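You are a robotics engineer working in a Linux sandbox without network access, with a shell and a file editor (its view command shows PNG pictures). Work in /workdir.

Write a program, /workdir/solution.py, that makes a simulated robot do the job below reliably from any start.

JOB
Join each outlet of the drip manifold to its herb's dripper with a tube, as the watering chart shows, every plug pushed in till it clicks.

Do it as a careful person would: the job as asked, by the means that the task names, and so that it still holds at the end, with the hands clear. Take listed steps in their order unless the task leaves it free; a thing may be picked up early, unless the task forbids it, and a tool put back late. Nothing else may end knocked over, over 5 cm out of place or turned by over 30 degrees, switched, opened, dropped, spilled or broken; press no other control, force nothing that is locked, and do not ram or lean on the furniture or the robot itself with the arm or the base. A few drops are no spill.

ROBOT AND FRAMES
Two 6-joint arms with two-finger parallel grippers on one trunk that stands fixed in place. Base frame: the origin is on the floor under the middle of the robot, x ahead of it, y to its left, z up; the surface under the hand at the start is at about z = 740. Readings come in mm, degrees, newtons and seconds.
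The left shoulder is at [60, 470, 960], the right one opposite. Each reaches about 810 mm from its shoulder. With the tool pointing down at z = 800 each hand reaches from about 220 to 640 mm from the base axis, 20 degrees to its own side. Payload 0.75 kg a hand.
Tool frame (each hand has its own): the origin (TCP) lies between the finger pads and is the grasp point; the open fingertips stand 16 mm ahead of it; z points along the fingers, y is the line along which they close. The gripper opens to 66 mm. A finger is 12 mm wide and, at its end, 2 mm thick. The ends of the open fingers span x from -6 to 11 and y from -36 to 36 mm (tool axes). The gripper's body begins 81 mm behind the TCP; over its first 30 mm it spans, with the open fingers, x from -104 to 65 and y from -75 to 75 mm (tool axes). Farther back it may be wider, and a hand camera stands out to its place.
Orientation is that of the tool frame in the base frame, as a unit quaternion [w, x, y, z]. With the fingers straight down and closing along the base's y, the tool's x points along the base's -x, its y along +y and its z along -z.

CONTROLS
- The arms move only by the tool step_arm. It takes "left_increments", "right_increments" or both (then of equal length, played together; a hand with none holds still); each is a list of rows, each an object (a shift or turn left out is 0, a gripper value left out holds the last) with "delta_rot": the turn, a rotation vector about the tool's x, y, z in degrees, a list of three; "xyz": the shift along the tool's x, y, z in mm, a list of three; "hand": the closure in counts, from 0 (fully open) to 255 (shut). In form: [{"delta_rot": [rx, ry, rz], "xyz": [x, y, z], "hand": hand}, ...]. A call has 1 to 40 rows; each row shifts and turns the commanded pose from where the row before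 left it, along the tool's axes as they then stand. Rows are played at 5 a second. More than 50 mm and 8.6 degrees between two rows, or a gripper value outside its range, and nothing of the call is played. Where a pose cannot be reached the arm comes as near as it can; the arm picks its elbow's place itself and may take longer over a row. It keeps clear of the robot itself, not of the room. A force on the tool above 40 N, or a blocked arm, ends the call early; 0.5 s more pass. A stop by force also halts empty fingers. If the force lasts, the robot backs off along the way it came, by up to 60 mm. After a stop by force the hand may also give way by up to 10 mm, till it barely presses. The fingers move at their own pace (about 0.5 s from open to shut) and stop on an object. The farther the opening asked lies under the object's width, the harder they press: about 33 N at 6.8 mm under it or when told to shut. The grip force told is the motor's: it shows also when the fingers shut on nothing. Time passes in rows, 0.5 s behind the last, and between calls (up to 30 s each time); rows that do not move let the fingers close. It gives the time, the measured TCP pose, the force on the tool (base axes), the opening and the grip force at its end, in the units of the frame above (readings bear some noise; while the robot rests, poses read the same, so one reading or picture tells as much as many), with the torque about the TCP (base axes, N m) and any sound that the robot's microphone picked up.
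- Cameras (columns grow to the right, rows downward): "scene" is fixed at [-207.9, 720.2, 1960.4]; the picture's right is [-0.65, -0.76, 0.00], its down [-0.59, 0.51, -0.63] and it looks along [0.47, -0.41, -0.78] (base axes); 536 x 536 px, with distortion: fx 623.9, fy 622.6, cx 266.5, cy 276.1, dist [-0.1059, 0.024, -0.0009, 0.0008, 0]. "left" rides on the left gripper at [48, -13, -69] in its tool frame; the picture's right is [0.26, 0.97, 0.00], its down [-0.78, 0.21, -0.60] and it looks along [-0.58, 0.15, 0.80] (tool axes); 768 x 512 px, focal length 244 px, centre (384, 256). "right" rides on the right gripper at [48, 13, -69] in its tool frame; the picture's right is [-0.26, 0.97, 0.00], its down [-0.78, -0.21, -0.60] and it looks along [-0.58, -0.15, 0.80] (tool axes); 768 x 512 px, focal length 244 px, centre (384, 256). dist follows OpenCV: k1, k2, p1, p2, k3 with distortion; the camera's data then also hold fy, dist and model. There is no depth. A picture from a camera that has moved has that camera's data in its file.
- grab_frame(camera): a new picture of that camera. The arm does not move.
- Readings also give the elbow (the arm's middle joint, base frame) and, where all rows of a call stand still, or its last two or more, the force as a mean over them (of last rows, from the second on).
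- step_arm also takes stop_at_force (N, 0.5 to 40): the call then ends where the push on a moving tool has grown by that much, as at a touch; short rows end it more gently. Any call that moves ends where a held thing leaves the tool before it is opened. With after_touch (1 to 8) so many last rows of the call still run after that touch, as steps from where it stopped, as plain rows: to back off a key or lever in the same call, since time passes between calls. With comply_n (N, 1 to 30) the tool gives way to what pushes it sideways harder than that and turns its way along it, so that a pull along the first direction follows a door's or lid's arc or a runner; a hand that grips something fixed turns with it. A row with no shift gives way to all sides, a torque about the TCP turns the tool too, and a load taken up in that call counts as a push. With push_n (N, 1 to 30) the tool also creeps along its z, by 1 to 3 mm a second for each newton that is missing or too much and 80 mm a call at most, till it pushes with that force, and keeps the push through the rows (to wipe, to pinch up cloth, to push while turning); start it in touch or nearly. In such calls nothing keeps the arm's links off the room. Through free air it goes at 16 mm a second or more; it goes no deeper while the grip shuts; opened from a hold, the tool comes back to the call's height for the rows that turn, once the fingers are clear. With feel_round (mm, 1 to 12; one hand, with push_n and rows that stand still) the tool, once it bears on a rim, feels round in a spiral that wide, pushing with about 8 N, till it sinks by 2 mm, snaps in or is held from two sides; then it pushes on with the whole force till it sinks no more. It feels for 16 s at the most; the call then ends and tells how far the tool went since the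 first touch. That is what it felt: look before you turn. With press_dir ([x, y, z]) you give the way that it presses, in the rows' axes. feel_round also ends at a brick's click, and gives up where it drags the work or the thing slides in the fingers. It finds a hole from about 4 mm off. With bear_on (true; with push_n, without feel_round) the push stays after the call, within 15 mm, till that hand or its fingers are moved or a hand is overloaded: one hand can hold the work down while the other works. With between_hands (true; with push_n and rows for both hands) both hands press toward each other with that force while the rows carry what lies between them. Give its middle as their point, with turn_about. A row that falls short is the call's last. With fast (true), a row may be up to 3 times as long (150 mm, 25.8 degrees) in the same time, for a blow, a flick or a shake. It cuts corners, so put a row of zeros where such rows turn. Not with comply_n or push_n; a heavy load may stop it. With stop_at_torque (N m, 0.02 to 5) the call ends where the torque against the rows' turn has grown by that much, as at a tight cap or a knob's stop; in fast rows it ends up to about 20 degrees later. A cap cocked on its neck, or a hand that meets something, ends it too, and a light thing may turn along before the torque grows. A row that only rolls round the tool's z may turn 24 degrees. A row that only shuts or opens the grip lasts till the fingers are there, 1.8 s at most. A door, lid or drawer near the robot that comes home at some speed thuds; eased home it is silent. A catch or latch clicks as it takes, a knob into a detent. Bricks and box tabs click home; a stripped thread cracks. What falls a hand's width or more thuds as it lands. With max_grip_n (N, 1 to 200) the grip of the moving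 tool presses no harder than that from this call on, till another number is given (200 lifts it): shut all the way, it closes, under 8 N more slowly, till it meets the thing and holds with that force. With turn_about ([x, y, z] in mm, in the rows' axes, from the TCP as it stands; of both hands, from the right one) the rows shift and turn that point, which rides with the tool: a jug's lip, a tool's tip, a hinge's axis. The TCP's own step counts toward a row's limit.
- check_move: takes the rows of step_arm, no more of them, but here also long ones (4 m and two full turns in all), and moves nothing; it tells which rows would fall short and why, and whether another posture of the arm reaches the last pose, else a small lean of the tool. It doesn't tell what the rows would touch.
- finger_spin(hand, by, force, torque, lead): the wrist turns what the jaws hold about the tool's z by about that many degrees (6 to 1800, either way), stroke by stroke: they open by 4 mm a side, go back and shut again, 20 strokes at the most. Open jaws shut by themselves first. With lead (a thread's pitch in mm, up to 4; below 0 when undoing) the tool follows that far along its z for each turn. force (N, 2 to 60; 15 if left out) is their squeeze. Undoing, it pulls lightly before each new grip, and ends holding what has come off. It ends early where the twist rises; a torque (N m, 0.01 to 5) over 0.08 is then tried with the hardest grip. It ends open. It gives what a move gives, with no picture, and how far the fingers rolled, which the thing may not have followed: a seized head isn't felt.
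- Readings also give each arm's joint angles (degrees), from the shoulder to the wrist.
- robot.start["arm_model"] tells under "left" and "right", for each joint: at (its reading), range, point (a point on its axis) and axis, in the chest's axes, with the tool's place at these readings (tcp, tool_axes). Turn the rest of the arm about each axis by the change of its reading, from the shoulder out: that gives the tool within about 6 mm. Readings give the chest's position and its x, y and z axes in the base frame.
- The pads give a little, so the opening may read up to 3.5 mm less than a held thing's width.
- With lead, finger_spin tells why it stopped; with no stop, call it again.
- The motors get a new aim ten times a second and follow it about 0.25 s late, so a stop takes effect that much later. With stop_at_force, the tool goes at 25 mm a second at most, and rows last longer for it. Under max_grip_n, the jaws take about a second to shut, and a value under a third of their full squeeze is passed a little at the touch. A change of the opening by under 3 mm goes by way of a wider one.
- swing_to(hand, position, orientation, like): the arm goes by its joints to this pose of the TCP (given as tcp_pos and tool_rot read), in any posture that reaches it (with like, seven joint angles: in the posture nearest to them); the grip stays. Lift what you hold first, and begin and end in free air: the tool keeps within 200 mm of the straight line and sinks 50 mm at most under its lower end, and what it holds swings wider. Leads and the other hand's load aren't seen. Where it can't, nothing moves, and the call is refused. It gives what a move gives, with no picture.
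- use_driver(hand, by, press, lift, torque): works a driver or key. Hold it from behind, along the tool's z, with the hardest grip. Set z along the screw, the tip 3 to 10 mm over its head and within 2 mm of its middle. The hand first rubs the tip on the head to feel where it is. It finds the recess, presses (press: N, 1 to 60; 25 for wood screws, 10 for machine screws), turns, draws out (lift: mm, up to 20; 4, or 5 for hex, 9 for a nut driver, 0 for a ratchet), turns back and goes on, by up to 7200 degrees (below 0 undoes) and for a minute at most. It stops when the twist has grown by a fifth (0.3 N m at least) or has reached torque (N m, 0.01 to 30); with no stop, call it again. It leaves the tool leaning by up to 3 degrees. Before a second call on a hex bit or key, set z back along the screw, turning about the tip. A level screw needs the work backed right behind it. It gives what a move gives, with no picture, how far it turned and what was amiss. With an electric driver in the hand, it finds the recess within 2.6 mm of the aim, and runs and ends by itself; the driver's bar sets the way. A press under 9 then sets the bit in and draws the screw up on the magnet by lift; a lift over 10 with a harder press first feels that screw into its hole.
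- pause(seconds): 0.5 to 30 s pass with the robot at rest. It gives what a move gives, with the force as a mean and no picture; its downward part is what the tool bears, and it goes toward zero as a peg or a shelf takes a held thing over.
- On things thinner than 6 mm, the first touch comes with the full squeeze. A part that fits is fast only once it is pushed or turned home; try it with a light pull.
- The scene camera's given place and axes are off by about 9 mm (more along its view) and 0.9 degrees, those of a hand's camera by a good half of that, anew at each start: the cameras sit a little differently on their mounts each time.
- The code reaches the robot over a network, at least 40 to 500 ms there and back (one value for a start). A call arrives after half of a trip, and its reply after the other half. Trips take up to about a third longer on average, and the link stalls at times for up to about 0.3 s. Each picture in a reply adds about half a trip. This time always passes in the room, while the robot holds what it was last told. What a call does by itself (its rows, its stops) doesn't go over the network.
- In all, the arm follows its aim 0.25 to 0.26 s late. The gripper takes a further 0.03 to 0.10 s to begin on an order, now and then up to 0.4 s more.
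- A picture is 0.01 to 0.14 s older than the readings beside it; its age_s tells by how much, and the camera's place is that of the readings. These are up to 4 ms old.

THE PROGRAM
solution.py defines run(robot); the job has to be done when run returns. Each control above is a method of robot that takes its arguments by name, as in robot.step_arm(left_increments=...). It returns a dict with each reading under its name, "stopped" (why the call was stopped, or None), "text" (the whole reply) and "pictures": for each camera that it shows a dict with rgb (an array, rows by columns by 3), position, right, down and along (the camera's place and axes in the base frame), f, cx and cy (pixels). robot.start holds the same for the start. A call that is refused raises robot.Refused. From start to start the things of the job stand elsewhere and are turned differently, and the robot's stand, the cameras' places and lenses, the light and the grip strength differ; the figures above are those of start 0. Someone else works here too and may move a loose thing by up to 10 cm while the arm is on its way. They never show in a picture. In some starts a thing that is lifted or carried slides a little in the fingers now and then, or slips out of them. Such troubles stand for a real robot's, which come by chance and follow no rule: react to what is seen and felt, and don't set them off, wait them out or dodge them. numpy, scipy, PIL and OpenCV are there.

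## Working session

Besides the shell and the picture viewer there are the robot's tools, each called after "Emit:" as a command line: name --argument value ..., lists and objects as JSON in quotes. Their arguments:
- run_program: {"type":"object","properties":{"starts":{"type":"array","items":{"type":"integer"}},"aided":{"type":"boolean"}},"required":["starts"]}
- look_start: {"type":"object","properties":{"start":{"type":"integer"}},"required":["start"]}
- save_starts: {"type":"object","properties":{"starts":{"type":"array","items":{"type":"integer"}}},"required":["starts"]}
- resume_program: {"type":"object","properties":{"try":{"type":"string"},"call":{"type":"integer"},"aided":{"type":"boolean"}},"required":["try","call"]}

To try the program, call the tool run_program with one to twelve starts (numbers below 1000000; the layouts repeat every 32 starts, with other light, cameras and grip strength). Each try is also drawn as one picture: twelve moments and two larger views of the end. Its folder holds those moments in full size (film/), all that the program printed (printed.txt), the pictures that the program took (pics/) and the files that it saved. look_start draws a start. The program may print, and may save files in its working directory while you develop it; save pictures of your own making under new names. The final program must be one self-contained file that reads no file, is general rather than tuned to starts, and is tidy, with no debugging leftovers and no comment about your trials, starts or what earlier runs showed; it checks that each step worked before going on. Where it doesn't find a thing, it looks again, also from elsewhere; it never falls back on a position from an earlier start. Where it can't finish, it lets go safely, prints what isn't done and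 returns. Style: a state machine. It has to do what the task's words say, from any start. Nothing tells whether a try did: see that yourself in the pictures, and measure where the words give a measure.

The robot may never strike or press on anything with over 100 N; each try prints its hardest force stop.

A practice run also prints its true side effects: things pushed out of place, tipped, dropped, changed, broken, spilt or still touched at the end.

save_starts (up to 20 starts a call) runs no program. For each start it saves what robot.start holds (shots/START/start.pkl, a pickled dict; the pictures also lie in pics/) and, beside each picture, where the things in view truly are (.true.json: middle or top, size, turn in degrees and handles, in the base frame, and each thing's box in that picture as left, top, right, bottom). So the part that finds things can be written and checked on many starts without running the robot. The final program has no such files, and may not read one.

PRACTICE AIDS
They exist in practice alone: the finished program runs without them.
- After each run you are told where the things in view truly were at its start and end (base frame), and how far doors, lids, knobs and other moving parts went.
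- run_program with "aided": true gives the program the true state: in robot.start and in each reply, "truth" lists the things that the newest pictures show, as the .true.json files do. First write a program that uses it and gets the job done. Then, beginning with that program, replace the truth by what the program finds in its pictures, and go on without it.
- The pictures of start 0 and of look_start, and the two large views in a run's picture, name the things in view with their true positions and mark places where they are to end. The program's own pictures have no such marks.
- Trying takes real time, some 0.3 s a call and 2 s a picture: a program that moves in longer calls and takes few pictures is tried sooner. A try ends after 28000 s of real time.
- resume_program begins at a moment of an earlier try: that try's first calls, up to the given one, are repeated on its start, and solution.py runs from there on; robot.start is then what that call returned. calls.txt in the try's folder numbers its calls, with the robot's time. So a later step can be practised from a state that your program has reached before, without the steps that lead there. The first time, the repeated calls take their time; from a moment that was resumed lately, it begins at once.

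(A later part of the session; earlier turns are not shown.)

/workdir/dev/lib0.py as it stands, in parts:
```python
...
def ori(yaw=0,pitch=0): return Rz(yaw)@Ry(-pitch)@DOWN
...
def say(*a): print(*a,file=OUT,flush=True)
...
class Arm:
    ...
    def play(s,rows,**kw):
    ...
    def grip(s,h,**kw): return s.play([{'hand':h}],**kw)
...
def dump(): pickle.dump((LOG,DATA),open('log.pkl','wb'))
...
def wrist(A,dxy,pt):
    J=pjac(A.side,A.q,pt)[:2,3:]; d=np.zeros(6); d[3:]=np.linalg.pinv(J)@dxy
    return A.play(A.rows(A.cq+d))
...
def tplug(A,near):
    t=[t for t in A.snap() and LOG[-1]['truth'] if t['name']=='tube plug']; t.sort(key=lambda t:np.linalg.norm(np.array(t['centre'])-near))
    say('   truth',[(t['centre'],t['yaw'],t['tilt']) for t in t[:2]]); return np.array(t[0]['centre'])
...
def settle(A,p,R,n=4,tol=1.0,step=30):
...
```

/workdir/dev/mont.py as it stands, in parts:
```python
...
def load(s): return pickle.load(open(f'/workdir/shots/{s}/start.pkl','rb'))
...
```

View /workdir/start0/pics/000_scene.png

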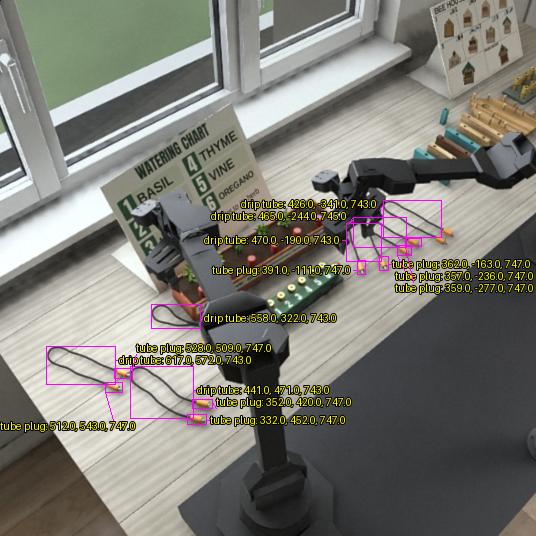

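```bash
cd /workdir; cat dev/m3.py; cat dev/ba1.py; cat dev/ba0.py | head -80; python3 dev/m3.py 005_start0 3 0.7 0 3 6 9 12 15 18 21 24
```

```text
import cv2,sys,numpy as np,glob
# m3.py run ncols scale ordinal... (ordinals of pictures taken by the program; all if none)
run=sys.argv[1]; n=int(sys.argv[2]); sc=float(sys.argv[3])
d=glob.glob(f'/workdir/runs/{run}*')[0]
fs=[f for f in sorted(glob.glob(f'{d}/pics/*.png'),key=lambda f:int(f.split('/')[-1].split('_')[0])) if '/000_' not in f]
ims=[]
for a in (sys.argv[4:] or range(len(fs))):
    im=cv2.imread(fs[int(a)])
    if 'scene' not in fs[int(a)]: im=im[::-1,::-1]
    im=cv2.resize(im,(int(im.shape[1]*512/im.shape[0]*sc),int(512*sc)),interpolation=cv2.INTER_AREA if sc<1 else cv2.INTER_CUBIC)
    c=np.zeros((int(512*sc),int(768*sc),3),np.uint8); c[:,:im.shape[1]]=im[:,:c.shape[1]]
    cv2.putText(c,str(a),(5,20),0,0.7,(0,255,255),2); ims.append(c)
while len(ims)%n: ims.append(ims[0]*0)
cv2.imwrite('/workdir/dev/m.png',np.vstack([np.hstack(ims[i:i+n]) for i in range(0,len(ims),n)]))
exec(open('dev/lib0.py').read())
np.set_printoptions(precision=2)
views=pickle.load(open('dev/views0.pkl','rb'))
import json
for i,c in ((0,'right'),(1,'left')): views[i]['truth']=json.load(open(f'shots/0/pics/000_{c}.true.json'))['things']
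def cam(v,x,dv=None):
    a=x[:12] if v['side']=='left' else x[12:24]
    p,R=fk(v['side'],v['q']+a[:6]); C=R@rotv(a[9:12])@v['mount'][1]; t=p+R@(v['mount'][0]+a[6:9])
    if dv is not None: C=rotv(dv[:3])@C; t=t+dv[3:]
    return t,C
def proj(t,C,P):
    Q=(P-t)@C; return Q[...,:2]/Q[...,2:]*243.9+[384,256]
for v in views:
    th=[x for x in v['truth'] if x['name']=='tube plug' and 'box' in x]
    th=[x for x in th if x['box'][0]>2 and x['box'][1]>2 and x['box'][2]<765 and x['box'][3]<509]
    v['U']=np.array([x['box'] for x in th]).reshape(-1,4)
    P=[]
    for x in th:
        R=Rz(x['yaw']+90); P.append([x['centre']+R@[a,b,c] for a in (-21,21) for b in (-7,7) for c in (-7,7)])
    v['P']=np.array(P).reshape(-1,8,3)
def rplug(v,t,C):
    if not len(v['U']): return np.zeros(0)
    u=proj(t,C,v['P']); return ((u.min(1)+u.max(1))/2-(v['U'][:,:2]+v['U'][:,2:]+0)/2).ravel()
pri=np.tile([1,1,1,3,3,3,4,4,4,.5,.5,.5],2)
r=least_squares(lambda x:np.r_[np.concatenate([rplug(v,*cam(v,x)) for v in views]),x/pri],np.zeros(24),loss='soft_l1')
x=r.x; print(x.reshape(2,12),np.sqrt(np.mean(r.fun**2)))
L=np.array([[437-4*i,165-32*i,785] for i in range(6)]+[[560-6*i,250-68*i,805] for i in range(6)],float)
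for it,gate in enumerate((22,14,8)):
    for v in views:
        t,C=cam(v,x); v['obs']=[]
        for k,u,ax in v['holes']:
            idx=range(6) if k=='o' else range(6,12); d=unit(C@np.r_[(u-[384,256])/243.9,1])
            e=[np.linalg.norm(np.cross(L[j]-t,d)) for j in idx]; j=idx[int(np.argmin(e))]
            if min(e)<gate and (L[j]-t)@d>0: v['obs'].append((j,u))
    def res(z,dv=False):
        x=z[:24]; L=z[24:60].reshape(-1,3); o=[x/pri]
        for i,v in enumerate(views):
            d=z[60+6*i:66+6*i] if dv else None
            t,C=cam(v,x,d); o.append(rplug(v,t,C)*0.6)
            if v['obs']: o.append((proj(t,C,L[[j for j,_ in v['obs']]])-[u for _,u in v['obs']]).ravel()*2)
            if dv: o.append(d/[1,1,1,2,2,2])
        return np.concatenate(o)
    r=least_squares(res,np.r_[x,L.ravel()],loss='soft_l1'); x=r.x[:24]; L=r.x[24:].reshape(-1,3); print(np.sqrt(np.mean(r.fun**2)),sum(len(v['obs']) for v in views))
r=least_squares(lambda z:res(z,True),np.r_[r.x,np.zeros(6*len(views))],loss='soft_l1',max_nfev=25); print(np.sqrt(np.mean(r.fun**2)))
x=r.x[:24]; L=r.x[24:60].reshape(-1,3); print(x.reshape(2,12)); print(L); print(np.linalg.norm(np.diff(L,axis=0),axis=1))
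for i,v in enumerate(views):
    d=r.x[60+6*i:66+6*i]; print(i,v['side'][0],len(v['U']),len(v['obs']),d,v['q'].round(0)); v['cam']=cam(v,x,d)
pickle.dump((views,x,L),open('dev/views1.pkl','wb'))
exec(open('dev/lib0.py').read())
log=pickle.load(open('runs/005_start0/log.pkl','rb'))
views=[]
def orth(M):
    u,_,v=np.linalg.svd(M); return u@v
mount={}
for c in ('left','right'):
    p=log[0]['pictures'][c]; R=quat(log[0][c+'_tool_rot']); mount[c]=(R.T@(p['position']-log[0][c+'_tcp_pos']),R.T@orth(camR(p)))
for r in log:
    for c,p in r['pictures'].items():
        if c=='scene': continue
        R=orth(camR(p))@mount[c][1].T; t=p['position']-R@mount[c][0]
        views.append(dict(side=c,q=ik(c,t,R),p=t,R=R,pic=p,truth=r.get('truth'),mount=mount[c]))
def holes(rgb):
    im=cv2.GaussianBlur(rgb.astype(np.float32),(0,0),0.7); r,g,b=im[...,0],im[...,1],im[...,2]
    out=[]
    for kind,m in (('o',(np.minimum(r,g)-b>22)&(r>g*0.98)&(g>0.68*r)),('d',(r-np.maximum(g,b)>45)&(abs(g-b)<0.13*r))):
        cs,h=cv2.findContours(m.astype(np.uint8),cv2.RETR_CCOMP,cv2.CHAIN_APPROX_NONE)
        for c,hh in zip(cs,h[0] if h is not None else []):
            if hh[3]>=0 and len(c)>=10 and cv2.contourArea(c)<900:
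                e=cv2.fitEllipse(c); a=np.pi*e[1][0]*e[1][1]/4
                if abs(a/cv2.contourArea(c)-1)<0.08: out.append((kind,np.array(e[0]),e[1]))
    return out
for i,v in enumerate(views):
    v['holes']=holes(v['pic']['rgb']); p=v['pic']; o=''
    for k,u,ax in v['holes']:
        d=camR(p)@np.r_[(u-[p['cx'],p['cy']])/p['f'],1]; z=785 if k=='o' else 805
        X=p['position']+d*(z-p['position'][2])/d[2]; o+=f' {k}{X[0]:.0f},{X[1]:.0f}'
    print(i,v['side'][0],o)
pickle.dump(views,open('dev/views0.pkl','wb'))
```

View /workdir/dev/m.png

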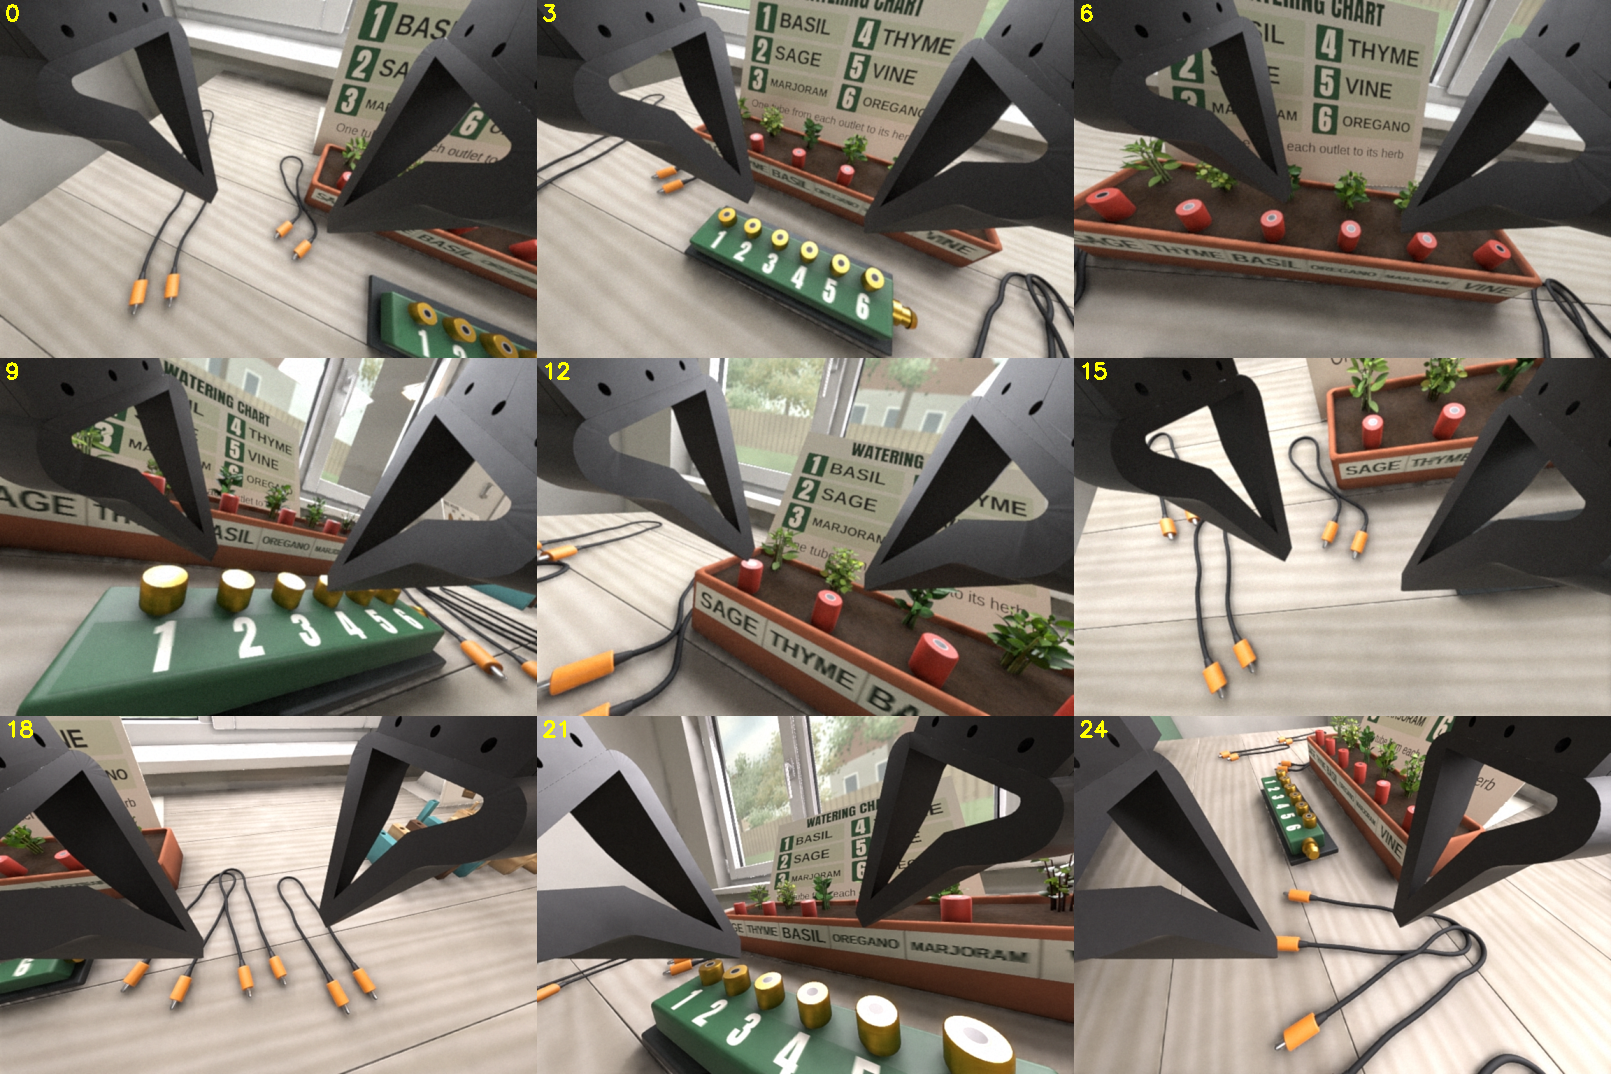

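```bash
cd /workdir; cat > dev/mont2.py <<'E'
import cv2,sys,numpy as np,pickle
cam=sys.argv[1]; n=int(sys.argv[2]); sc=float(sys.argv[3]); ims=[]
for s in sys.argv[4:]:
    r=pickle.load(open(f'/workdir/shots/{s}/start.pkl','rb')); p=r['pictures'][cam]
    im=p['rgb'][...,::-1]
    if cam!='scene': im=im[::-1,::-1]
    im=cv2.resize(np.ascontiguousarray(im),None,fx=sc,fy=sc,interpolation=cv2.INTER_AREA)
    cv2.putText(im,s,(5,20),0,0.7,(0,255,255),2); ims.append(im)
while len(ims)%n: ims.append(ims[0]*0)
cv2.imwrite('/workdir/dev/m.png',np.vstack([np.hstack(ims[i:i+n]) for i in range(0,len(ims),n)]))
E
python3 dev/mont2.py right 4 0.52 $(seq 0 15)
python3 - <<'E'
import pickle,numpy as np
for s in range(32):
    r=pickle.load(open(f'/workdir/shots/{s}/start.pkl','rb'))
    print(s,r['left_tcp_pos'],r['right_tcp_pos'],r['chest position'], r['right_tool_rot'])
E
```

```text
0 [458.7, 344.8, 1022.5] [350.5, -10.2, 955.1] [0.0, 0.1, 959.8] [-0.007, -0.004, 1.0, -0.011]
1 [345.3, 236.2, 1083.8] [350.5, -12.8, 956.2] [-0.0, -0.1, 960.0] [-0.006, -0.004, 1.0, -0.011]
2 [419.0, 267.6, 1006.9] [349.6, -36.3, 982.6] [0.0, 0.1, 960.0] [-0.007, -0.004, 1.0, -0.009]
3 [383.2, 286.3, 979.8] [346.7, -60.0, 956.6] [-0.2, -0.1, 960.0] [-0.007, -0.003, 1.0, -0.01]
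4 [366.4, 342.2, 986.9] [285.4, -37.5, 1036.5] [-0.0, 0.1, 960.1] [-0.005, -0.004, 1.0, -0.01]
5 [411.4, 414.9, 984.7] [286.7, -29.3, 1046.5] [-0.0, 0.0, 959.9] [-0.005, -0.004, 1.0, -0.011]
6 [297.7, 191.7, 1088.5] [280.4, -68.2, 1050.6] [0.1, -0.1, 960.2] [-0.005, -0.004, 1.0, -0.01]
7 [402.6, 314.3, 996.8] [346.0, -63.2, 998.9] [0.1, 0.0, 960.2] [-0.007, -0.004, 1.0, -0.01]
8 [328.8, 297.1, 1055.8] [350.6, -10.2, 955.8] [-0.1, -0.0, 959.9] [-0.007, -0.004, 1.0, -0.01]
9 [338.8, 244.7, 1063.7] [285.5, -36.8, 1034.3] [0.1, 0.1, 960.0] [-0.005, -0.004, 1.0, -0.01]
10 [346.8, 287.7, 1071.0] [280.7, -68.3, 1062.1] [-0.1, -0.0, 960.2] [-0.004, -0.003, 1.0, -0.009]
11 [372.8, 285.6, 1000.9] [281.3, -63.0, 1067.3] [0.0, -0.1, 960.0] [-0.005, -0.003, 1.0, -0.01]
12 [332.0, 254.4, 1031.4] [348.6, -43.2, 983.2] [-0.0, -0.3, 960.0] [-0.007, -0.004, 1.0, -0.01]
13 [346.0, 235.5, 1061.6] [347.4, -57.5, 1023.8] [0.0, -0.2, 960.1] [-0.007, -0.004, 1.0, -0.01]
14 [431.2, 351.4, 1060.6] [346.4, -60.9, 956.6] [0.1, 0.1, 960.0] [-0.007, -0.004, 1.0, -0.01]
15 [377.0, 342.9, 1011.6] [349.5, -28.9, 987.3] [0.2, -0.2, 959.9] [-0.007, -0.004, 1.0, -0.01]
16 [325.8, 315.7, 1079.5] [349.4, -34.8, 990.4] [0.2, -0.1, 960.0] [-0.007, -0.005, 1.0, -0.01]
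17 [425.1, 382.3, 1021.3] [286.3, -28.5, 1042.2] [-0.1, -0.0, 960.0] [-0.006, -0.004, 1.0, -0.01]
18 [419.4, 370.2, 1022.2] [348.9, -42.1, 978.6] [0.0, -0.1, 960.1] [-0.007, -0.003, 1.0, -0.01]
19 [378.4, 329.8, 1058.6] [349.8, -31.2, 991.8] [0.1, 0.0, 960.1] [-0.007, -0.005, 1.0, -0.011]
20 [464.8, 328.7, 1006.5] [347.2, -55.5, 1009.4] [-0.2, 0.1, 960.1] [-0.007, -0.003, 1.0, -0.01]
21 [409.6, 383.0, 1029.9] [286.6, -28.9, 1054.0] [-0.0, -0.1, 959.9] [-0.005, -0.004, 1.0, -0.01]
22 [378.1, 338.8, 985.6] [281.4, -62.0, 1059.9] [0.1, 0.0, 959.9] [-0.005, -0.003, 1.0, -0.01]
23 [448.8, 286.5, 985.9] [337.0, -102.7, 1023.1] [0.1, 0.0, 960.0] [-0.006, -0.003, 1.0, -0.009]
24 [389.5, 318.5, 1081.5] [346.1, -59.9, 984.8] [-0.0, 0.0, 960.0] [-0.007, -0.004, 1.0, -0.01]
25 [446.8, 350.2, 1000.8] [344.4, -72.9, 985.1] [-0.2, 0.0, 959.9] [-0.006, -0.004, 1.0, -0.009]
26 [378.1, 299.5, 1031.7] [280.4, -66.7, 1045.1] [-0.0, -0.1, 959.9] [-0.006, -0.004, 1.0, -0.009]
27 [340.3, 314.9, 1064.2] [350.5, -10.0, 955.9] [0.1, -0.1, 960.2] [-0.007, -0.004, 1.0, -0.01]
28 [434.6, 357.2, 1020.2] [344.4, -69.8, 977.7] [0.1, 0.1, 960.0] [-0.006, -0.003, 1.0, -0.009]
29 [416.7, 340.3, 1037.0] [349.4, -33.0, 956.1] [0.0, 0.1, 960.1] [-0.007, -0.004, 1.0, -0.009]
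30 [366.2, 278.4, 1046.8] [350.3, -8.9, 955.7] [-0.1, 0.0, 959.8] [-0.007, -0.004, 1.0, -0.011]
31 [338.1, 247.1, 1075.1] [350.5, -14.6, 955.5] [-0.1, -0.1, 960.0] [-0.006, -0.004, 1.0, -0.011]
```

View /workdir/dev/m.png

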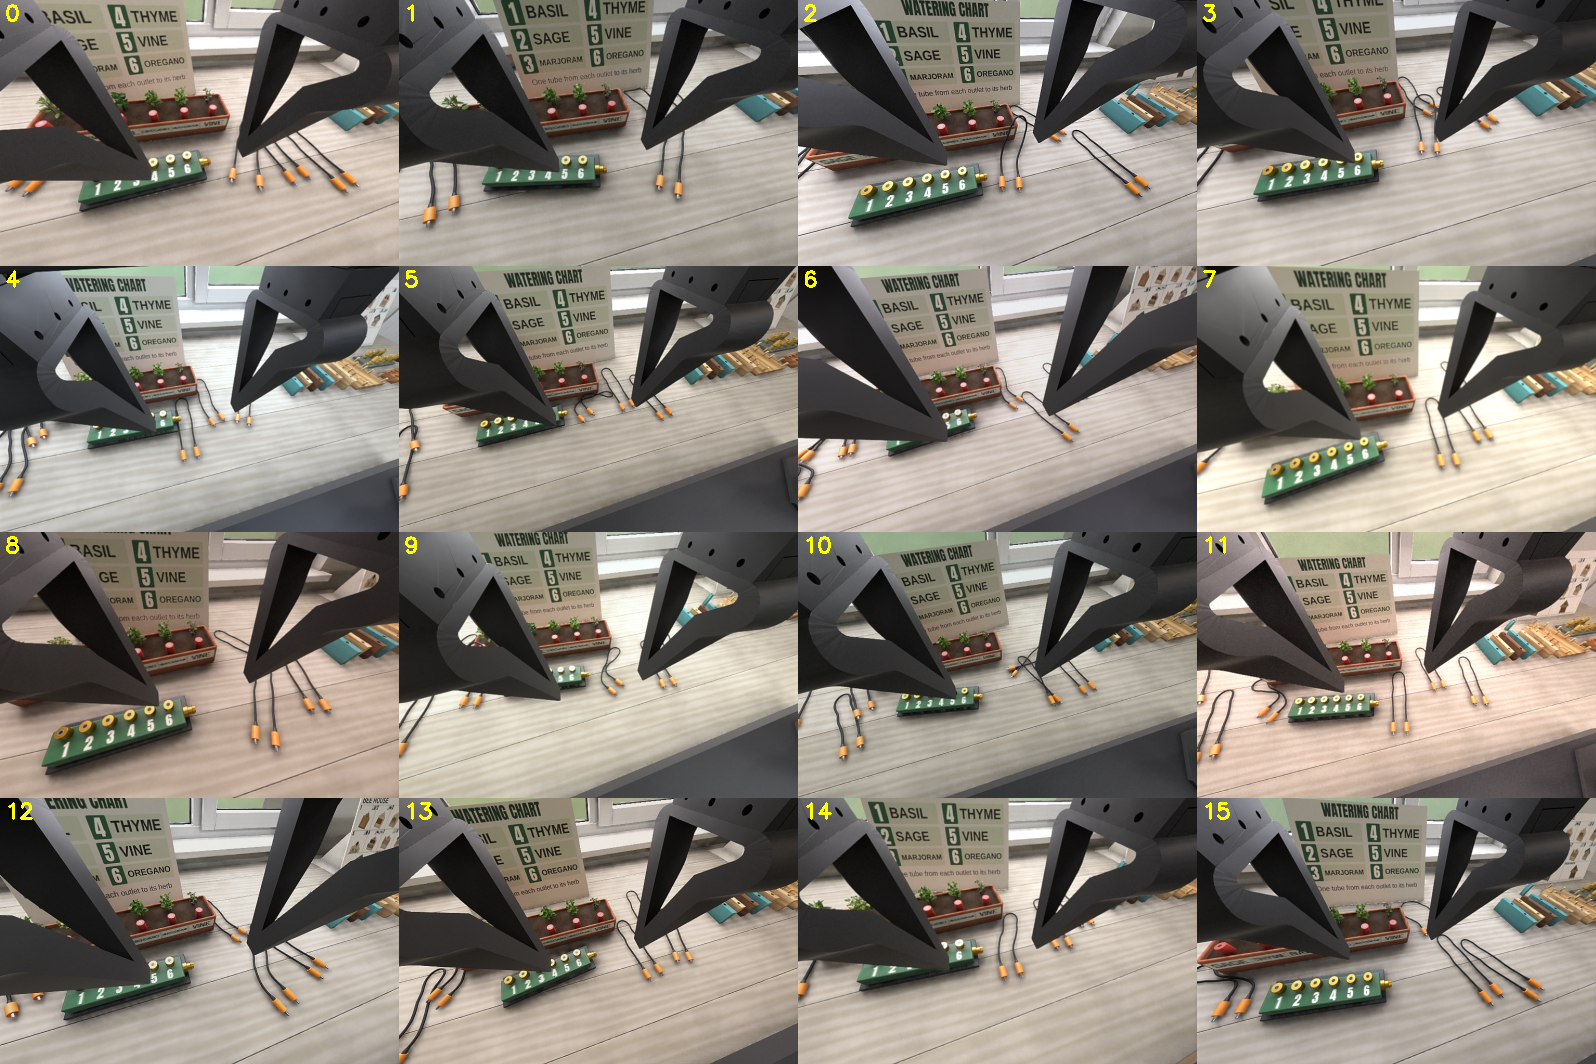

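```bash
cd /workdir; cat dev/e1.py; cat runs/012_start0/out.txt | cut -c1-220 | head -70; ls runs/009_start0; sed -n 60,100p runs/009_start0/calls.txt | cut -c1-200
```

```text
def run(robot):
    R=Arm(robot,'right'); L=Arm(robot,'left')
    S=np.array([437,153,789.8]); G=ori(-10,50); pt=np.array([7.5,1.9,8.9])
    for off in [(0,0),(2,0),(3.5,0),(-2,0),(-3.5,0),(0,2),(0,3.5),(0,-5)]:
        T=S+[*off,0]
        say('#### offset',off)
        settle(L,T+[0,0,50]-G@pt,G,n=2)
        settle(L,T+[0,0,27]-G@pt,G,n=1,step=8)
        for i in range(4):
            e=(T-L.p-L.R@pt)[:2]
            if np.linalg.norm(e)<0.6: break
            wrist(L,e,pt)
        say('#    before',L.p+L.R@pt-S-[0,0,21])
        slide(L,[0,0,-10],step=3); say('#    touch',L.p+L.R@pt-S-[0,0,21],L.F)
        slide(L,[0,0,-8],step=3); say('#    push',L.p+L.R@pt-S-[0,0,21],L.F)
        if L.p[2]<818: slide(L,[0,0,-10],step=3); say('#    push',L.p+L.R@pt-S-[0,0,21],L.F)
        c=tplug(L,L.p)
        slide(L,[0,0,55],step=8)
        c=tplug(L,L.p); pt=pt*0.5+0.5*L.R.T@(c-L.p); say('#    pt',L.R.T@(c-L.p))
    dump()
#### offset (0, 0)
l t=130 p=[434.7 149.  857.9] lag=[0.49, -0.13, -0.51, -0.97, -0.32, 0.75] F=[-0.9 -0.1 -3. ] w=12.6 q=[ -53.   23.  116.   95.   33. -118.] 
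l t=131 p=[435.5 151.4 855.3] lag=[0.39, 1.4, -0.5, -0.63, -0.03, 0.59] F=[-1.9  2.5  1.5] w=12.6 q=[ -53.   24.  116.   94.   33. -117.] 
l t=132 p=[434.7 149.6 836.7] lag=[-0.27, 1.49, 0.28, 0.2, 0.0, -0.45] F=[ 1.2 -1.3  1.5] w=12.6 q=[ -53.   27.  116.  100.   33. -124.] 
l t=133 p=[434.5 151.5 834.8] lag=[-0.27, 1.29, 0.2, -0.37, 0.02, -0.38] F=[-0.3  0.4  2. ] w=12.6 q=[ -53.   27.  116.  100.   34. -124.] 
#    before [-0.2 -0.1 12.5]
l t=135 p=[433.9 151.6 824.5] lag=[-0.12, 1.26, 0.1, -0.52, -0.22, 0.27] F=[ 0.7 -0.3  2.1] w=12.6 q=[ -53.   28.  116.  102.   34. -127.] 
#    touch [-0.8 -0.   2.2] [ 0.7 -0.3  2.1]
l t=136 p=[434.  151.6 820.2] lag=[-0.03, 1.76, -0.08, -0.53, -0.45, 0.01] F=[-3.5  2.2  8.4] w=12.6 q=[ -53.   29.  116.  104.   35. -129.] 
#    push [-0.5 -0.  -2.1] [-3.5  2.2  8.4]
snap 0 left
   truth [([436.0, 153.0, 809.0], -101.0, 3), ([486.0, 124.0, 759.0], -112.0, 31)]
l t=139 p=[431.5 152.3 862. ] lag=[0.0, 0.1, -0.08, -1.14, -0.28, 0.92] F=[ 2.1 -2.5 -3.2] w=12.6 q=[ -53.   22.  116.   92.   33. -114.] 
snap 1 left
   truth [([433.0, 154.0, 851.0], -102.0, 4), ([486.0, 122.0, 759.0], -110.0, 26)]
#    pt [7.7 2.  8. ]
#### offset (2, 0)
l t=140 p=[437.4 151.2 859.3] lag=[0.09, 1.67, -0.83, -0.22, 0.25, -0.22] F=[-2.4  2.8  1.5] w=12.6 q=[ -52.   23.  116.   95.   32. -117.] 
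l t=141 p=[437.2 151.3 850.8] lag=[-0.52, 1.64, -1.02, -1.11, 0.52, 0.77] F=[-1.2  3.2  0.6] w=12.6 q=[ -52.   25.  116.   95.   33. -118.] 
l t=142 p=[438.1 146.  838.4] lag=[-0.15, 1.34, -0.49, 0.45, -0.21, -0.72] F=[-2.8  2.6  1.4] w=12.6 q=[ -53.   27.  115.  100.   33. -123.] 
l t=143 p=[436.5 149.6 835.4] lag=[-0.13, 1.27, -0.55, -0.32, 0.18, 0.13] F=[-2.6  3.   0.4] w=12.6 q=[ -53.   27.  115.   98.   33. -124.] 
l t=144 p=[438.3 152.1 837.3] lag=[-0.18, 1.34, -0.52, -0.57, -0.07, 0.05] F=[-0.9  1.8  0.8] w=12.6 q=[ -53.   27.  115.   97.   34. -124.] 
l t=145 p=[437.7 152.3 836.2] lag=[-0.13, 1.26, -0.38, -0.1, -0.47, -0.21] F=[-1.6  2.9  0.8] w=12.6 q=[ -53.   27.  115.   97.   34. -124.] 
l t=146 p=[436.8 151.2 835.1] lag=[-0.12, 1.22, -0.37, -0.04, -0.25, -0.11] F=[-2.2  3.   0.9] w=12.6 q=[ -53.   27.  115.   96.   34. -124.] 
#    before [ 1.5 -0.5 13. ]
l t=147 p=[436.6 150.3 824.9] lag=[-0.06, 1.19, -0.13, 0.71, -0.09, -1.04] F=[-2.1  2.6  2.2] w=12.6 q=[ -53.   29.  115.   98.   34. -125.] 
#    touch [ 1.2 -1.3  2.8] [-2.1  2.6  2.2]
l t=149 p=[437.7 150.  820.4] lag=[-0.11, 1.58, -0.21, 0.26, -0.16, -0.79] F=[-2.7  2.6  5.5] w=12.6 q=[ -53.   30.  115.  100.   34. -128.] 
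#    push [ 2.4 -1.7 -1.7] [-2.7  2.6  5.5]
snap 2 left
   truth [([439.0, 152.0, 809.0], -99.0, 5), ([486.0, 126.0, 758.0], -110.0, 36)]
l t=152 p=[435.6 150.9 862.7] lag=[-0.05, -0.05, -0.15, 0.03, -0.29, -0.11] F=[ 0.8 -1.2 -2.9] w=12.6 q=[ -53.   23.  115.   88.   34. -113.] 
snap 3 left
   truth [([437.0, 153.0, 852.0], -99.0, 5), ([486.0, 123.0, 759.0], -108.0, 30)]
#    pt [7.2 2.6 7.8]
#### offset (3.5, 0)
l t=153 p=[438.7 149.1 858.3] lag=[0.39, 1.33, 0.45, 0.48, -0.13, -0.42] F=[ 0.4 -1.8  1.4] w=12.6 q=[ -52.   24.  115.   94.   32. -116.] 
l t=154 p=[439. 151. 850.] lag=[0.25, 1.24, 0.23, -0.64, 0.23, 0.29] F=[-0.3  0.4  0.7] w=12.6 q=[ -52.   25.  116.   96.   33. -117.] 
l t=155 p=[439.3 149.6 835.1] lag=[-0.34, 1.29, 0.23, 0.07, -0.08, -0.26] F=[ 0.6 -0.5  1.5] w=12.6 q=[ -52.   27.  116.  100.   33. -123.] 
l t=156 p=[438.7 150.5 833.6] lag=[-0.36, 1.21, 0.25, -0.24, 0.07, -0.1] F=[0.2 1.1 1.2] w=12.6 q=[ -52.   27.  116.  100.   33. -124.] 
l t=157 p=[438.5 150.4 833.5] lag=[-0.32, 1.21, 0.32, -0.13, 0.18, -0.49] F=[ 0.5 -0.2  1.6] w=12.6 q=[ -52.   27.  115.   99.   33. -123.] 
l t=158 p=[439.  150.6 834. ] lag=[-0.38, 1.23, 0.23, -0.9, 0.33, 0.32] F=[ 1.1 -1.2  1.4] w=12.6 q=[ -52.   27.  116.  100.   33. -124.] 
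l t=159 p=[438.3 151.6 832.9] lag=[-0.28, 1.15, 0.23, -0.58, 0.12, 0.37] F=[ 1.3 -0.7  0.8] w=12.6 q=[ -52.   27.  116.   99.   33. -124.] 
#    before [ 3.   0.4 11.1]
l t=160 p=[437.7 152.  824.1] lag=[-0.29, 1.5, 0.15, 0.2, 0.35, -0.93] F=[-0.6  0.6  1.8] w=12.6 q=[ -52.   29.  116.  100.   33. -125.] 
#    touch [2.4 0.9 2.3] [-0.6  0.6  1.8]
l t=162 p=[438.7 151.9 820.2] lag=[-0.22, 1.91, -0.01, -0.45, -0.14, -0.37] F=[-3.2  3.4  9. ] w=12.6 q=[ -52.   29.  116.  103.   34. -128.] 
#    push [ 3.6  0.7 -1.5] [-3.2  3.4  9. ]
snap 4 left
   truth [([440.0, 154.0, 809.0], -101.0, 4), ([486.0, 126.0, 758.0], -112.0, 35)]
l t=165 p=[435.1 153.2 859.4] lag=[0.01, -0.1, 0.0, -0.75, -0.35, 0.79] F=[ 2.1 -2.6 -3. ] w=12.6 q=[ -53.   23.  116.   90.   33. -114.] 
snap 5 left
   truth [([437.0, 155.0, 849.0], -101.0, 5), ([485.0, 123.0, 759.0], -110.0, 30)]
#    pt [6.9 2.2 8. ]
#### offset (-2, 0)
l t=166 p=[432.6 148.1 858.8] lag=[-0.14, 1.37, 0.53, 0.62, -0.17, -0.87] F=[ 0.2 -0.5  1.7] w=12.6 q=[ -53.   23.  116.   94.   33. -117.] 
l t=167 p=[431.6 150.4 850. ] lag=[0.66, 1.36, 0.41, 0.51, -0.32, -0.73] F=[ 0.8 -0.6  1.7] w=12.6 q=[ -53.   24.  116.   95.   33. -118.] 
l t=168 p=[434.  149.3 836.7] lag=[0.28, 1.57, 0.29, -0.1, 0.15, -0.4] F=[-0.3  0.   1.1] w=12.6 q=[ -53.   27.  116.  101.   33. -124.] 
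l t=169 p=[433.9 151.5 834.7] lag=[0.26, 1.37, 0.28, -0.74, -0.16, -0.16] F=[-0.1 -1.   1.4] w=12.6 q=[ -53.   27.  116.  100.   34. -124.] 
l t=170 p=[433.1 151.6 833. ] lag=[0.21, 1.29, 0.25, -0.86, -0.12, 0.04] F=[-0.1 -0.4  0.6] w=12.6 q=[ -53.   27.  116.  100.   33. -125.] 
#    before [-2.   0.3 11.5]
l t=171 p=[432.3 152.1 822.6] lag=[0.27, 1.36, 0.18, -0.32, -0.08, -0.16] F=[-0.1 -0.7  2.3] w=12.6 q=[ -53.   28.  116.  101.   33. -127.] 
#    touch [-2.8  0.8  1.1] [-0.1 -0.7  2.3]
l t=173 p=[432.8 152.1 819.3] lag=[0.36, 1.97, -0.01, -0.28, -0.42, -0.14] F=[-9.   5.2 12.4] w=12.6 q=[ -53.   29.  117.  103.   34. -129.] 
#    push [-2.3  0.8 -2.2] [-9.   5.2 12.4]
snap 6 left
   truth [([434.0, 154.0, 808.0], -101.0, 5), ([484.0, 126.0, 758.0], -113.0, 33)]
l t=175 p=[431.3 153.8 857.7] lag=[0.2, -0.22, 0.07, -1.5, -0.17, 1.34] F=[ 2.1 -2.8 -3.5] w=12.2 q=[ -53.   23.  116.   91.   33. -115.] 
snap 7 left
   truth [([433.0, 155.0, 847.0], -102.0, 8), ([485.0, 124.0, 759.0], -110.0, 29)]
calls.txt
film
film.png
log.pkl
out.txt
pics
printed.txt
solution.py
60 65.1 s grab_frame
61 67.3 s step_arm
62 67.6 s grab_frame
63 70.4 s step_arm
64 72.8 s step_arm
65 75.5 s step_arm
66 75.8 s grab_frame
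67 76.1 s grab_frame
68 76.5 s grab_frame
69 78.4 s step_arm
70 79.6 s step_arm
71 81.3 s step_arm
72 81.6 s grab_frame
73 82.7 s step_arm
74 83.8 s step_arm
75 85.5 s step_arm
76 86.5 s step_arm
77 87.4 s step_arm
78 87.7 s grab_frame
79 88.0 s grab_frame
80 89.3 s step_arm
81 90.5 s step_arm
82 90.7 s grab_frame
83 91.9 s step_arm
84 93.1 s step_arm
85 93.3 s grab_frame
86 94.6 s step_arm
87 95.8 s step_arm
88 96.0 s grab_frame
89 97.3 s step_arm
90 98.5 s step_arm
91 98.7 s grab_frame
92 100.0 s step_arm
93 101.1 s step_arm
94 101.4 s grab_frame
95 102.7 s step_arm
96 103.9 s step_arm
97 104.1 s grab_frame
98 105.4 s step_arm
99 106.5 s step_arm
100 106.8 s grab_frame
```

```bash
cd /workdir; cat dev/e.py; cat runs/009_start0/out.txt | cut -c1-200 | tail -60
```

```text
exec(open('dev/lib0.py').read())
np.set_printoptions(precision=2)
def jac(side,q):
    p,R=fk(side,q); J=[]
    for j in range(6):
        d=np.zeros(6); d[j]=0.01; p2,R2=fk(side,q+d); J.append(np.r_[(p2-p)/1000,np.radians(logv(R2@R.T))]/np.radians(0.01))
    return np.array(J).T
names=set()
for r,sl in (('009',slice(2,17)),('010',slice(0,15)),('011',slice(0,30)),('012',slice(0,99))):
    LOG,D=pickle.load(open(f'/workdir/runs/{r}_start0/log.pkl','rb')); D=D[sl]
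    for l in LOG: names|={t['name'] for t in l['truth']}
    lag=np.array([d[1]-d[2] for d in D]); tau=np.array([jac(d[0],d[2]).T@np.r_[d[3],d[4]] for d in D])
    for j in range(6):
        A=np.c_[tau[:,j],np.ones(len(D))]; c=np.linalg.lstsq(A,lag[:,j],rcond=None)[0]
        print(r,j,'deg/Nm, offset',c,'res',np.std(A@c-lag[:,j]).round(2),'tau range',tau[:,j].min().round(2),tau[:,j].max().round(2))
    if r=='011':
        for d,t,l in list(zip(D,tau,lag))[6:30:2]: print(d[3],d[4],t,l)
print(names,len(LOG[0]['truth']))
l t=81 p=[434.5 148.7 843.4] lag=[-0.27, 0.04, 0.96, -0.03, 0.2, -0.29] F=[0.1 0.3 1.2] w=12.6 q=[ -53.   26.  116.   98.   33. -121.] 
snap 0 left
   truth [([437.0, 150.0, 838.0], -100.0, 3), ([488.0, 120.0, 759.0], -119.0, 25)]
[2.7 1.8 5.1]
l t=83 p=[434.3 150.4 841.7] lag=[-0.27, -0.12, 0.98, 0.2, 0.11, -0.3] F=[0.2 0.5 0.8] w=12.6 q=[ -53.   26.  116.   97.   34. -121.] 
l t=84 p=[434.1 148.6 841.6] lag=[-0.3, -0.15, 0.86, -0.7, 0.44, 0.49] F=[-0.2  0.9 -0.3] w=12.6 q=[ -53.   26.  116.   99.   33. -122.] 
l t=86 p=[433.7 149.7 829.3] lag=[-0.26, -0.08, 0.83, -0.18, 0.36, -0.03] F=[-0.6  1.9  2.4] w=12.6 q=[ -53.   28.  116.  101.   34. -125.] 
l t=86 p=[434.4 149.  830.3] lag=[-0.27, -0.09, 0.82, -0.6, 0.52, 0.18] F=[-0.6 -0.6  1.6] w=12.6 q=[ -53.   28.  116.  102.   34. -125.] 
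l t=87 p=[434.9 150.5 829.9] lag=[-0.29, -0.19, 0.8, -0.83, 0.22, 0.45] F=[-0.2  0.5  0.8] w=12.6 q=[ -53.   28.  116.  102.   34. -126.] 
snap 1 left
   truth [([437.0, 152.0, 824.0], -99.0, 3), ([487.0, 122.0, 759.0], -115.0, 26)]
[3.4 1.9 5.1]
snap 2 right
l t=89 p=[434.8 150.8 827.2] lag=[-0.29, 0.06, 0.73, -0.61, 0.24, 0.41] F=[ 0.9 -0.1  1.8] w=12.6 q=[ -53.   28.  116.  102.   34. -127.] 
    tip [ 0.4  1.  11. ]
l t=90 p=[434.1 151.3 821.8] lag=[-0.3, -0.02, 0.65, -0.49, 0.4, 0.15] F=[0.5 0.7 1.3] w=12.6 q=[ -53.   29.  116.  103.   34. -127.] 
    tip [-0.3  1.6  5.6]
snap 3 left
   truth [([436.0, 153.0, 816.0], -99.0, 3), ([486.0, 123.0, 759.0], -114.0, 28)]
l t=92 p=[433.8 150.9 817.5] lag=[-0.15, -0.13, 0.69, -0.59, 0.15, 0.45] F=[0.  1.  2.1] w=12.6 q=[ -53.   30.  116.  104.   35. -129.] 
    tip [-0.6  1.2  1.3]
l t=93 p=[433.6 151.4 815.1] lag=[-0.14, 0.15, 0.53, -0.53, 0.09, 0.34] F=[-4.1  2.7  5.7] w=12.6 q=[ -53.   30.  116.  105.   35. -130.] 
    tip [-0.7  1.7 -1.1]
snap 4 left
   truth [([436.0, 153.0, 809.0], -99.0, 1), ([486.0, 124.0, 759.0], -113.0, 31)]
l t=95 p=[433.5 151.5 811.6] lag=[-0.08, 0.21, 0.48, -0.58, -0.02, 0.41] F=[-4.7  3.1  6.6] w=12.6 q=[ -53.   31.  116.  106.   35. -131.] 
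    tip [-0.9  1.7 -4.6]
l t=96 p=[433.5 151.  809.4] lag=[-0.03, 0.46, 0.44, -0.56, -0.04, 0.34] F=[-8.2  5.4 11.2] w=12.6 q=[ -53.   31.  116.  106.   35. -132.] 
    tip [-0.9  1.2 -6.7]
snap 5 left
   truth [([435.0, 153.0, 804.0], -99.0, 2), ([485.0, 124.0, 759.0], -114.0, 30)]
l t=97 p=[433.5 151.1 807.6] lag=[0.06, 0.73, 0.36, -0.35, -0.29, 0.05] F=[-9.3  7.5 14.1] w=12.6 q=[ -53.   31.  116.  107.   36. -132.] 
    tip [-0.8  1.4 -8.6]
l t=98 p=[433.7 151.1 807.4] lag=[0.23, 1.16, 0.23, -0.14, -0.8, 0.09] F=[-14.   10.5  19.9] w=12.6 q=[ -53.   32.  116.  108.   36. -133.] 
    tip [-0.6  1.4 -8.7]
snap 6 left
   truth [([436.0, 153.0, 802.0], -99.0, 2), ([485.0, 125.0, 759.0], -114.0, 31)]
l t=100 p=[434.1 150.9 807.4] lag=[0.29, 1.67, 0.13, 0.09, -0.98, -0.31] F=[-16.7  13.6  23.8] w=12.6 q=[ -53.   32.  116.  108.   37. -134.] 
    tip [-0.2  1.2 -8.8]
l t=101 p=[434.8 150.6 807.3] lag=[0.33, 2.16, 0.07, 0.33, -1.14, -0.75] F=[-18.8  14.3  27.8] w=12.6 q=[ -54.   32.  116.  109.   37. -134.] 
    tip [ 0.5  0.9 -8.8]
snap 7 left
   truth [([437.0, 153.0, 802.0], -100.0, 1), ([486.0, 125.0, 758.0], -112.0, 33)]
l t=103 p=[434.9 150.6 807.3] lag=[0.43, 2.7, -0.06, 0.79, -1.35, -1.38] F=[-1.8  0.7  2.7] w=12.6 q=[ -54.   32.  116.  109.   37. -134.] stopped in row 2 (left hand): the force on the tool passed it
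   >> ['stops so far: 1, the hardest at 42 N']
    tip [ 0.7  0.9 -8.8]
l t=104 p=[434.9 150.5 807.4] lag=[-0.03, 0.7, -0.13, 0.53, 0.26, -0.7] F=[-3.7  3.7  5.3] w=12.6 q=[ -54.   32.  116.  109.   37. -135.] 
   >> ['stops so far: 1, the hardest at 42 N']
    tip [ 0.7  0.8 -8.7]
snap 8 left
   truth [([437.0, 153.0, 802.0], -100.0, 3), ([487.0, 125.0, 758.0], -111.0, 34)]
l t=105 p=[435.  150.5 807.2] lag=[0.13, 1.13, -0.24, 0.82, -0.18, -0.75] F=[-10.7   7.4  12.9] w=12.6 q=[ -54.   32.  116.  109.   38. -135.] 
   >> ['stops so far: 1, the hardest at 42 N']
    tip [ 0.9  0.8 -8.9]
l t=106 p=[435.5 150.4 807. ] lag=[0.23, 1.56, -0.37, 0.85, -0.56, -0.82] F=[-17.3  11.3  19.5] w=12.6 q=[ -54.   33.  116.  110.   39. -136.] 
   >> ['stops so far: 1, the hardest at 42 N']
    tip [ 1.4  0.7 -9. ]
snap 9 left
   truth [([437.0, 153.0, 802.0], -100.0, 3), ([487.0, 126.0, 758.0], -110.0, 36)]
snap 10 right
```

```bash
cd /workdir; cat > dev/e1.py <<'E'
OFFS=(3,0)
def run(robot):
    L=Arm(robot,'left')
    S=np.array([436.5,153,789.8]); G=ori(-10,50)
    c=tplug(L,L.p); pt=L.R.T@(c-L.p); say('pt',pt)
    T=S+[*OFFS,0]
    settle(L,T+[0,0,50]-G@pt,G,n=1)
    settle(L,T+[0,0,25]-G@pt,G,n=1,step=8)
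    for i in range(4):
        e=(T-L.p-L.R@pt)[:2]
        if np.linalg.norm(e)<0.6: break
        wrist(L,e,pt)
    c=tplug(L,L.p)
    r=L.play([{}]*5,push_n=15,feel_round=6,press_dir=(L.R.T@[0,0,-1]).tolist())
    say(r['text'])
    c=tplug(L,L.p)
    L.grip(120); c=tplug(L,L.p)
    dump()
E
cat dev/lib0.py dev/e1.py > solution.py
```

```text
(no output)
```

Emit:
resume_program --try "009_start0" --call 88 --aided true

```text
start 0: the program ran to its end; ended at 115 s after 12 calls; force stops 0; side effects: none; picture: runs/013_start0/film.png
truly, at the start (base frame, mm): drip tube middle [558.0, 322.0, 743.0]; tube plug middle [476.0, 317.0, 747.0], turned -117.0 degrees; tube plug middle [459.0, 283.0, 747.0], turned -117.0 degrees; drip tube middle [441.0, 471.0, 743.0]; tube plug middle [332.0, 452.0, 747.0], turned -57.0 degrees; tube plug middle [352.0, 420.0, 747.0], turned -57.0 degrees; drip tube middle [617.0, 572.0, 743.0]; tube plug middle [512.0, 543.0, 747.0], turned -64.0 degrees; tube plug middle [528.0, 509.0, 747.0], turned -64.0 degrees; drip tube middle [470.0, -190.0, 743.0]; tube plug middle [391.0, -111.0, 747.0], turned -124.0 degrees; tube plug middle [362.0, -163.0, 747.0], turned -116.0 degrees; drip tube middle [465.0, -244.0, 745.0]; tube plug middle [357.0, -236.0, 747.0], turned -85.0 degrees; tube plug middle [359.0, -277.0, 747.0], turned -80.0 degrees; drip tube middle [426.0, -341.0, 743.0]
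truly, at the end (base frame, mm): drip tube middle [558.0, 322.0, 743.0]; tube plug middle [476.0, 317.0, 747.0], turned -117.0 degrees; tube plug middle [459.0, 283.0, 747.0], turned -117.0 degrees; drip tube middle [488.0, 118.0, 871.0]; tube plug middle [484.0, 123.0, 759.0], turned -112.0 degrees; tube plug middle [436.0, 153.0, 802.0], turned -102.0 degrees; drip tube middle [617.0, 572.0, 743.0]; tube plug middle [512.0, 543.0, 747.0], turned -64.0 degrees; tube plug middle [528.0, 509.0, 747.0], turned -64.0 degrees; drip tube middle [470.0, -190.0, 743.0]; tube plug middle [391.0, -111.0, 747.0], turned -124.0 degrees; tube plug middle [362.0, -163.0, 747.0], turned -116.0 degrees; drip tube middle [465.0, -244.0, 745.0]; tube plug middle [359.0, -277.0, 747.0], turned -80.0 degrees; drip tube middle [426.0, -341.0, 743.0]; tube plug middle [317.0, -336.0, 747.0], turned -83.0 degrees
```

```bash
cd /workdir; cat $(ls -d runs/* | tail -1)/out.txt | cut -c1-400
```

```text
snap 0 left
   truth [([436.0, 153.0, 804.0], -99.0, 2), ([485.0, 124.0, 759.0], -114.0, 30)]
pt [2.9 2.3 5.1]
l t=98 p=[435.4 151.1 836.5] lag=[0.31, -1.92, -0.25, -0.09, 0.14, 0.27] F=[-0.5 -0.1 -2.8] w=12.6 q=[ -52.   26.  115.   96.   32. -119.] 
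l t=99 p=[434.3 151.2 814.2] lag=[0.42, -0.23, 0.18, -0.66, 0.29, 0.58] F=[0.2 0.  2.6] w=12.6 q=[ -52.   30.  116.  103.   33. -127.] 
l t=100 p=[434.2 150.8 813.9] lag=[0.59, -0.4, 0.16, 0.29, 0.76, -0.22] F=[-4.7  0.1  3. ] w=12.6 q=[ -53.   30.  116.  103.   33. -126.] 
l t=102 p=[433.8 150.6 814.3] lag=[0.88, -0.55, 0.0, 0.8, 0.96, 0.31] F=[-5.1 -0.3  0.9] w=12.6 q=[ -53.   30.  116.  104.   34. -126.] 
l t=102 p=[440.3 156.1 817.4] lag=[0.33, -0.7, -0.21, 0.03, 0.43, 0.33] F=[-1.8  1.7  0.8] w=12.6 q=[ -52.   30.  116.  106.   36. -126.] 
l t=103 p=[438.6 152.6 815. ] lag=[0.17, -0.71, -0.18, -0.09, -0.04, 0.31] F=[-2.4  1.3  1.9] w=12.6 q=[ -52.   30.  116.  107.   34. -126.] 
snap 1 left
   truth [([441.0, 155.0, 809.0], -102.0, 3), ([486.0, 123.0, 759.0], -111.0, 27)]
l t=113 p=[433.1 151.  807.4] lag=[1.28, -2.29, -1.63, -6.66, -2.96, 8.61] F=[-1.2  0.2  1.1] w=12.6 q=[ -53.   32.  118.  114.   37. -135.] stopped in row 5 (left hand): it sank and bears again, or is held from two sides; the commanded pose is now the measured one
   >> ['the left tool went since the first touch: [-6.9, -0.5, -7.4]']
time: 113.0
left_tcp_pos: [437.7, 148.5, 811.8]
left_tool_rot: [0.467, 0.171, 0.868, 0.0]
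left_wrist_force: [-1.2, 0.2, 1.1]
left_mean force: [-0.28, -0.05, 8.93]
left_moment: [-0.13, 0.03, 0.02]
left_gripper_width: 12.6
left_grip_force: 33.0
left_joint angles: [53.3, 31.9, 0.0, 117.6, -113.4, 37.1, 134.5]
left_elbow: [185.0, 302.0, 1183.0]
right_tcp_pos: [327.9, -30.7, 879.8]
right_tool_rot: [0.331, -0.54, 0.727, 0.266]
right_wrist_force: [0.0, -0.3, -0.2]
right_mean force: [-0.34, -0.15, 0.32]
right_moment: [-0.01, 0.01, 0.05]
right_gripper_width: 65.9
right_grip_force: 0.1
right_joint angles: [51.8, 20.2, 0.0, 115.1, -80.7, -18.2, 66.7]
right_elbow: [158.8, -344.9, 1220.8]
left joints allow a turn about the tool's z of: [310.0, -40.0]
the left tool went since the first touch: [-6.9, -0.5, -7.4]
chest position: [0.0, 0.1, 959.8]
chest axes: [[1.0, 0.0, 0.0001], [0.0, 1.0, 0.0], [-0.0001, 0.0, 1.0]]
stopped in row 5 (left hand): it sank and bears again, or is held from two sides; the commanded pose is now the measured one
snap 2 left
   truth [([435.0, 153.0, 802.0], -101.0, 3), ([484.0, 123.0, 759.0], -113.0, 25)]
l t=114 p=[433.2 151.3 807.2] lag=[-0.03, 0.04, 0.1, 0.58, 0.18, -0.5] F=[-1.   1.5  0. ] w=34.4 q=[ -53.   32.  118.  113.   37. -134.] 
snap 3 left
   truth [([436.0, 153.0, 802.0], -102.0, 3), ([484.0, 123.0, 759.0], -112.0, 26)]
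```

```bash
cd /workdir; grep -n " 13[0-5]\.[0-9] s" runs/012_start0/calls.txt; sed -i 's/^OFFS=.*/OFFS=(-3,1.5)/; s/settle(L,T+\[0,0,25\]/settle(L,T+[0,0,24]/' dev/e1.py; cat dev/lib0.py dev/e1.py > solution.py
```

```text
123:123 130.8 s step_arm
124:124 132.1 s step_arm
125:125 133.1 s step_arm
126:126 134.6 s step_arm
127:127 135.9 s step_arm
```

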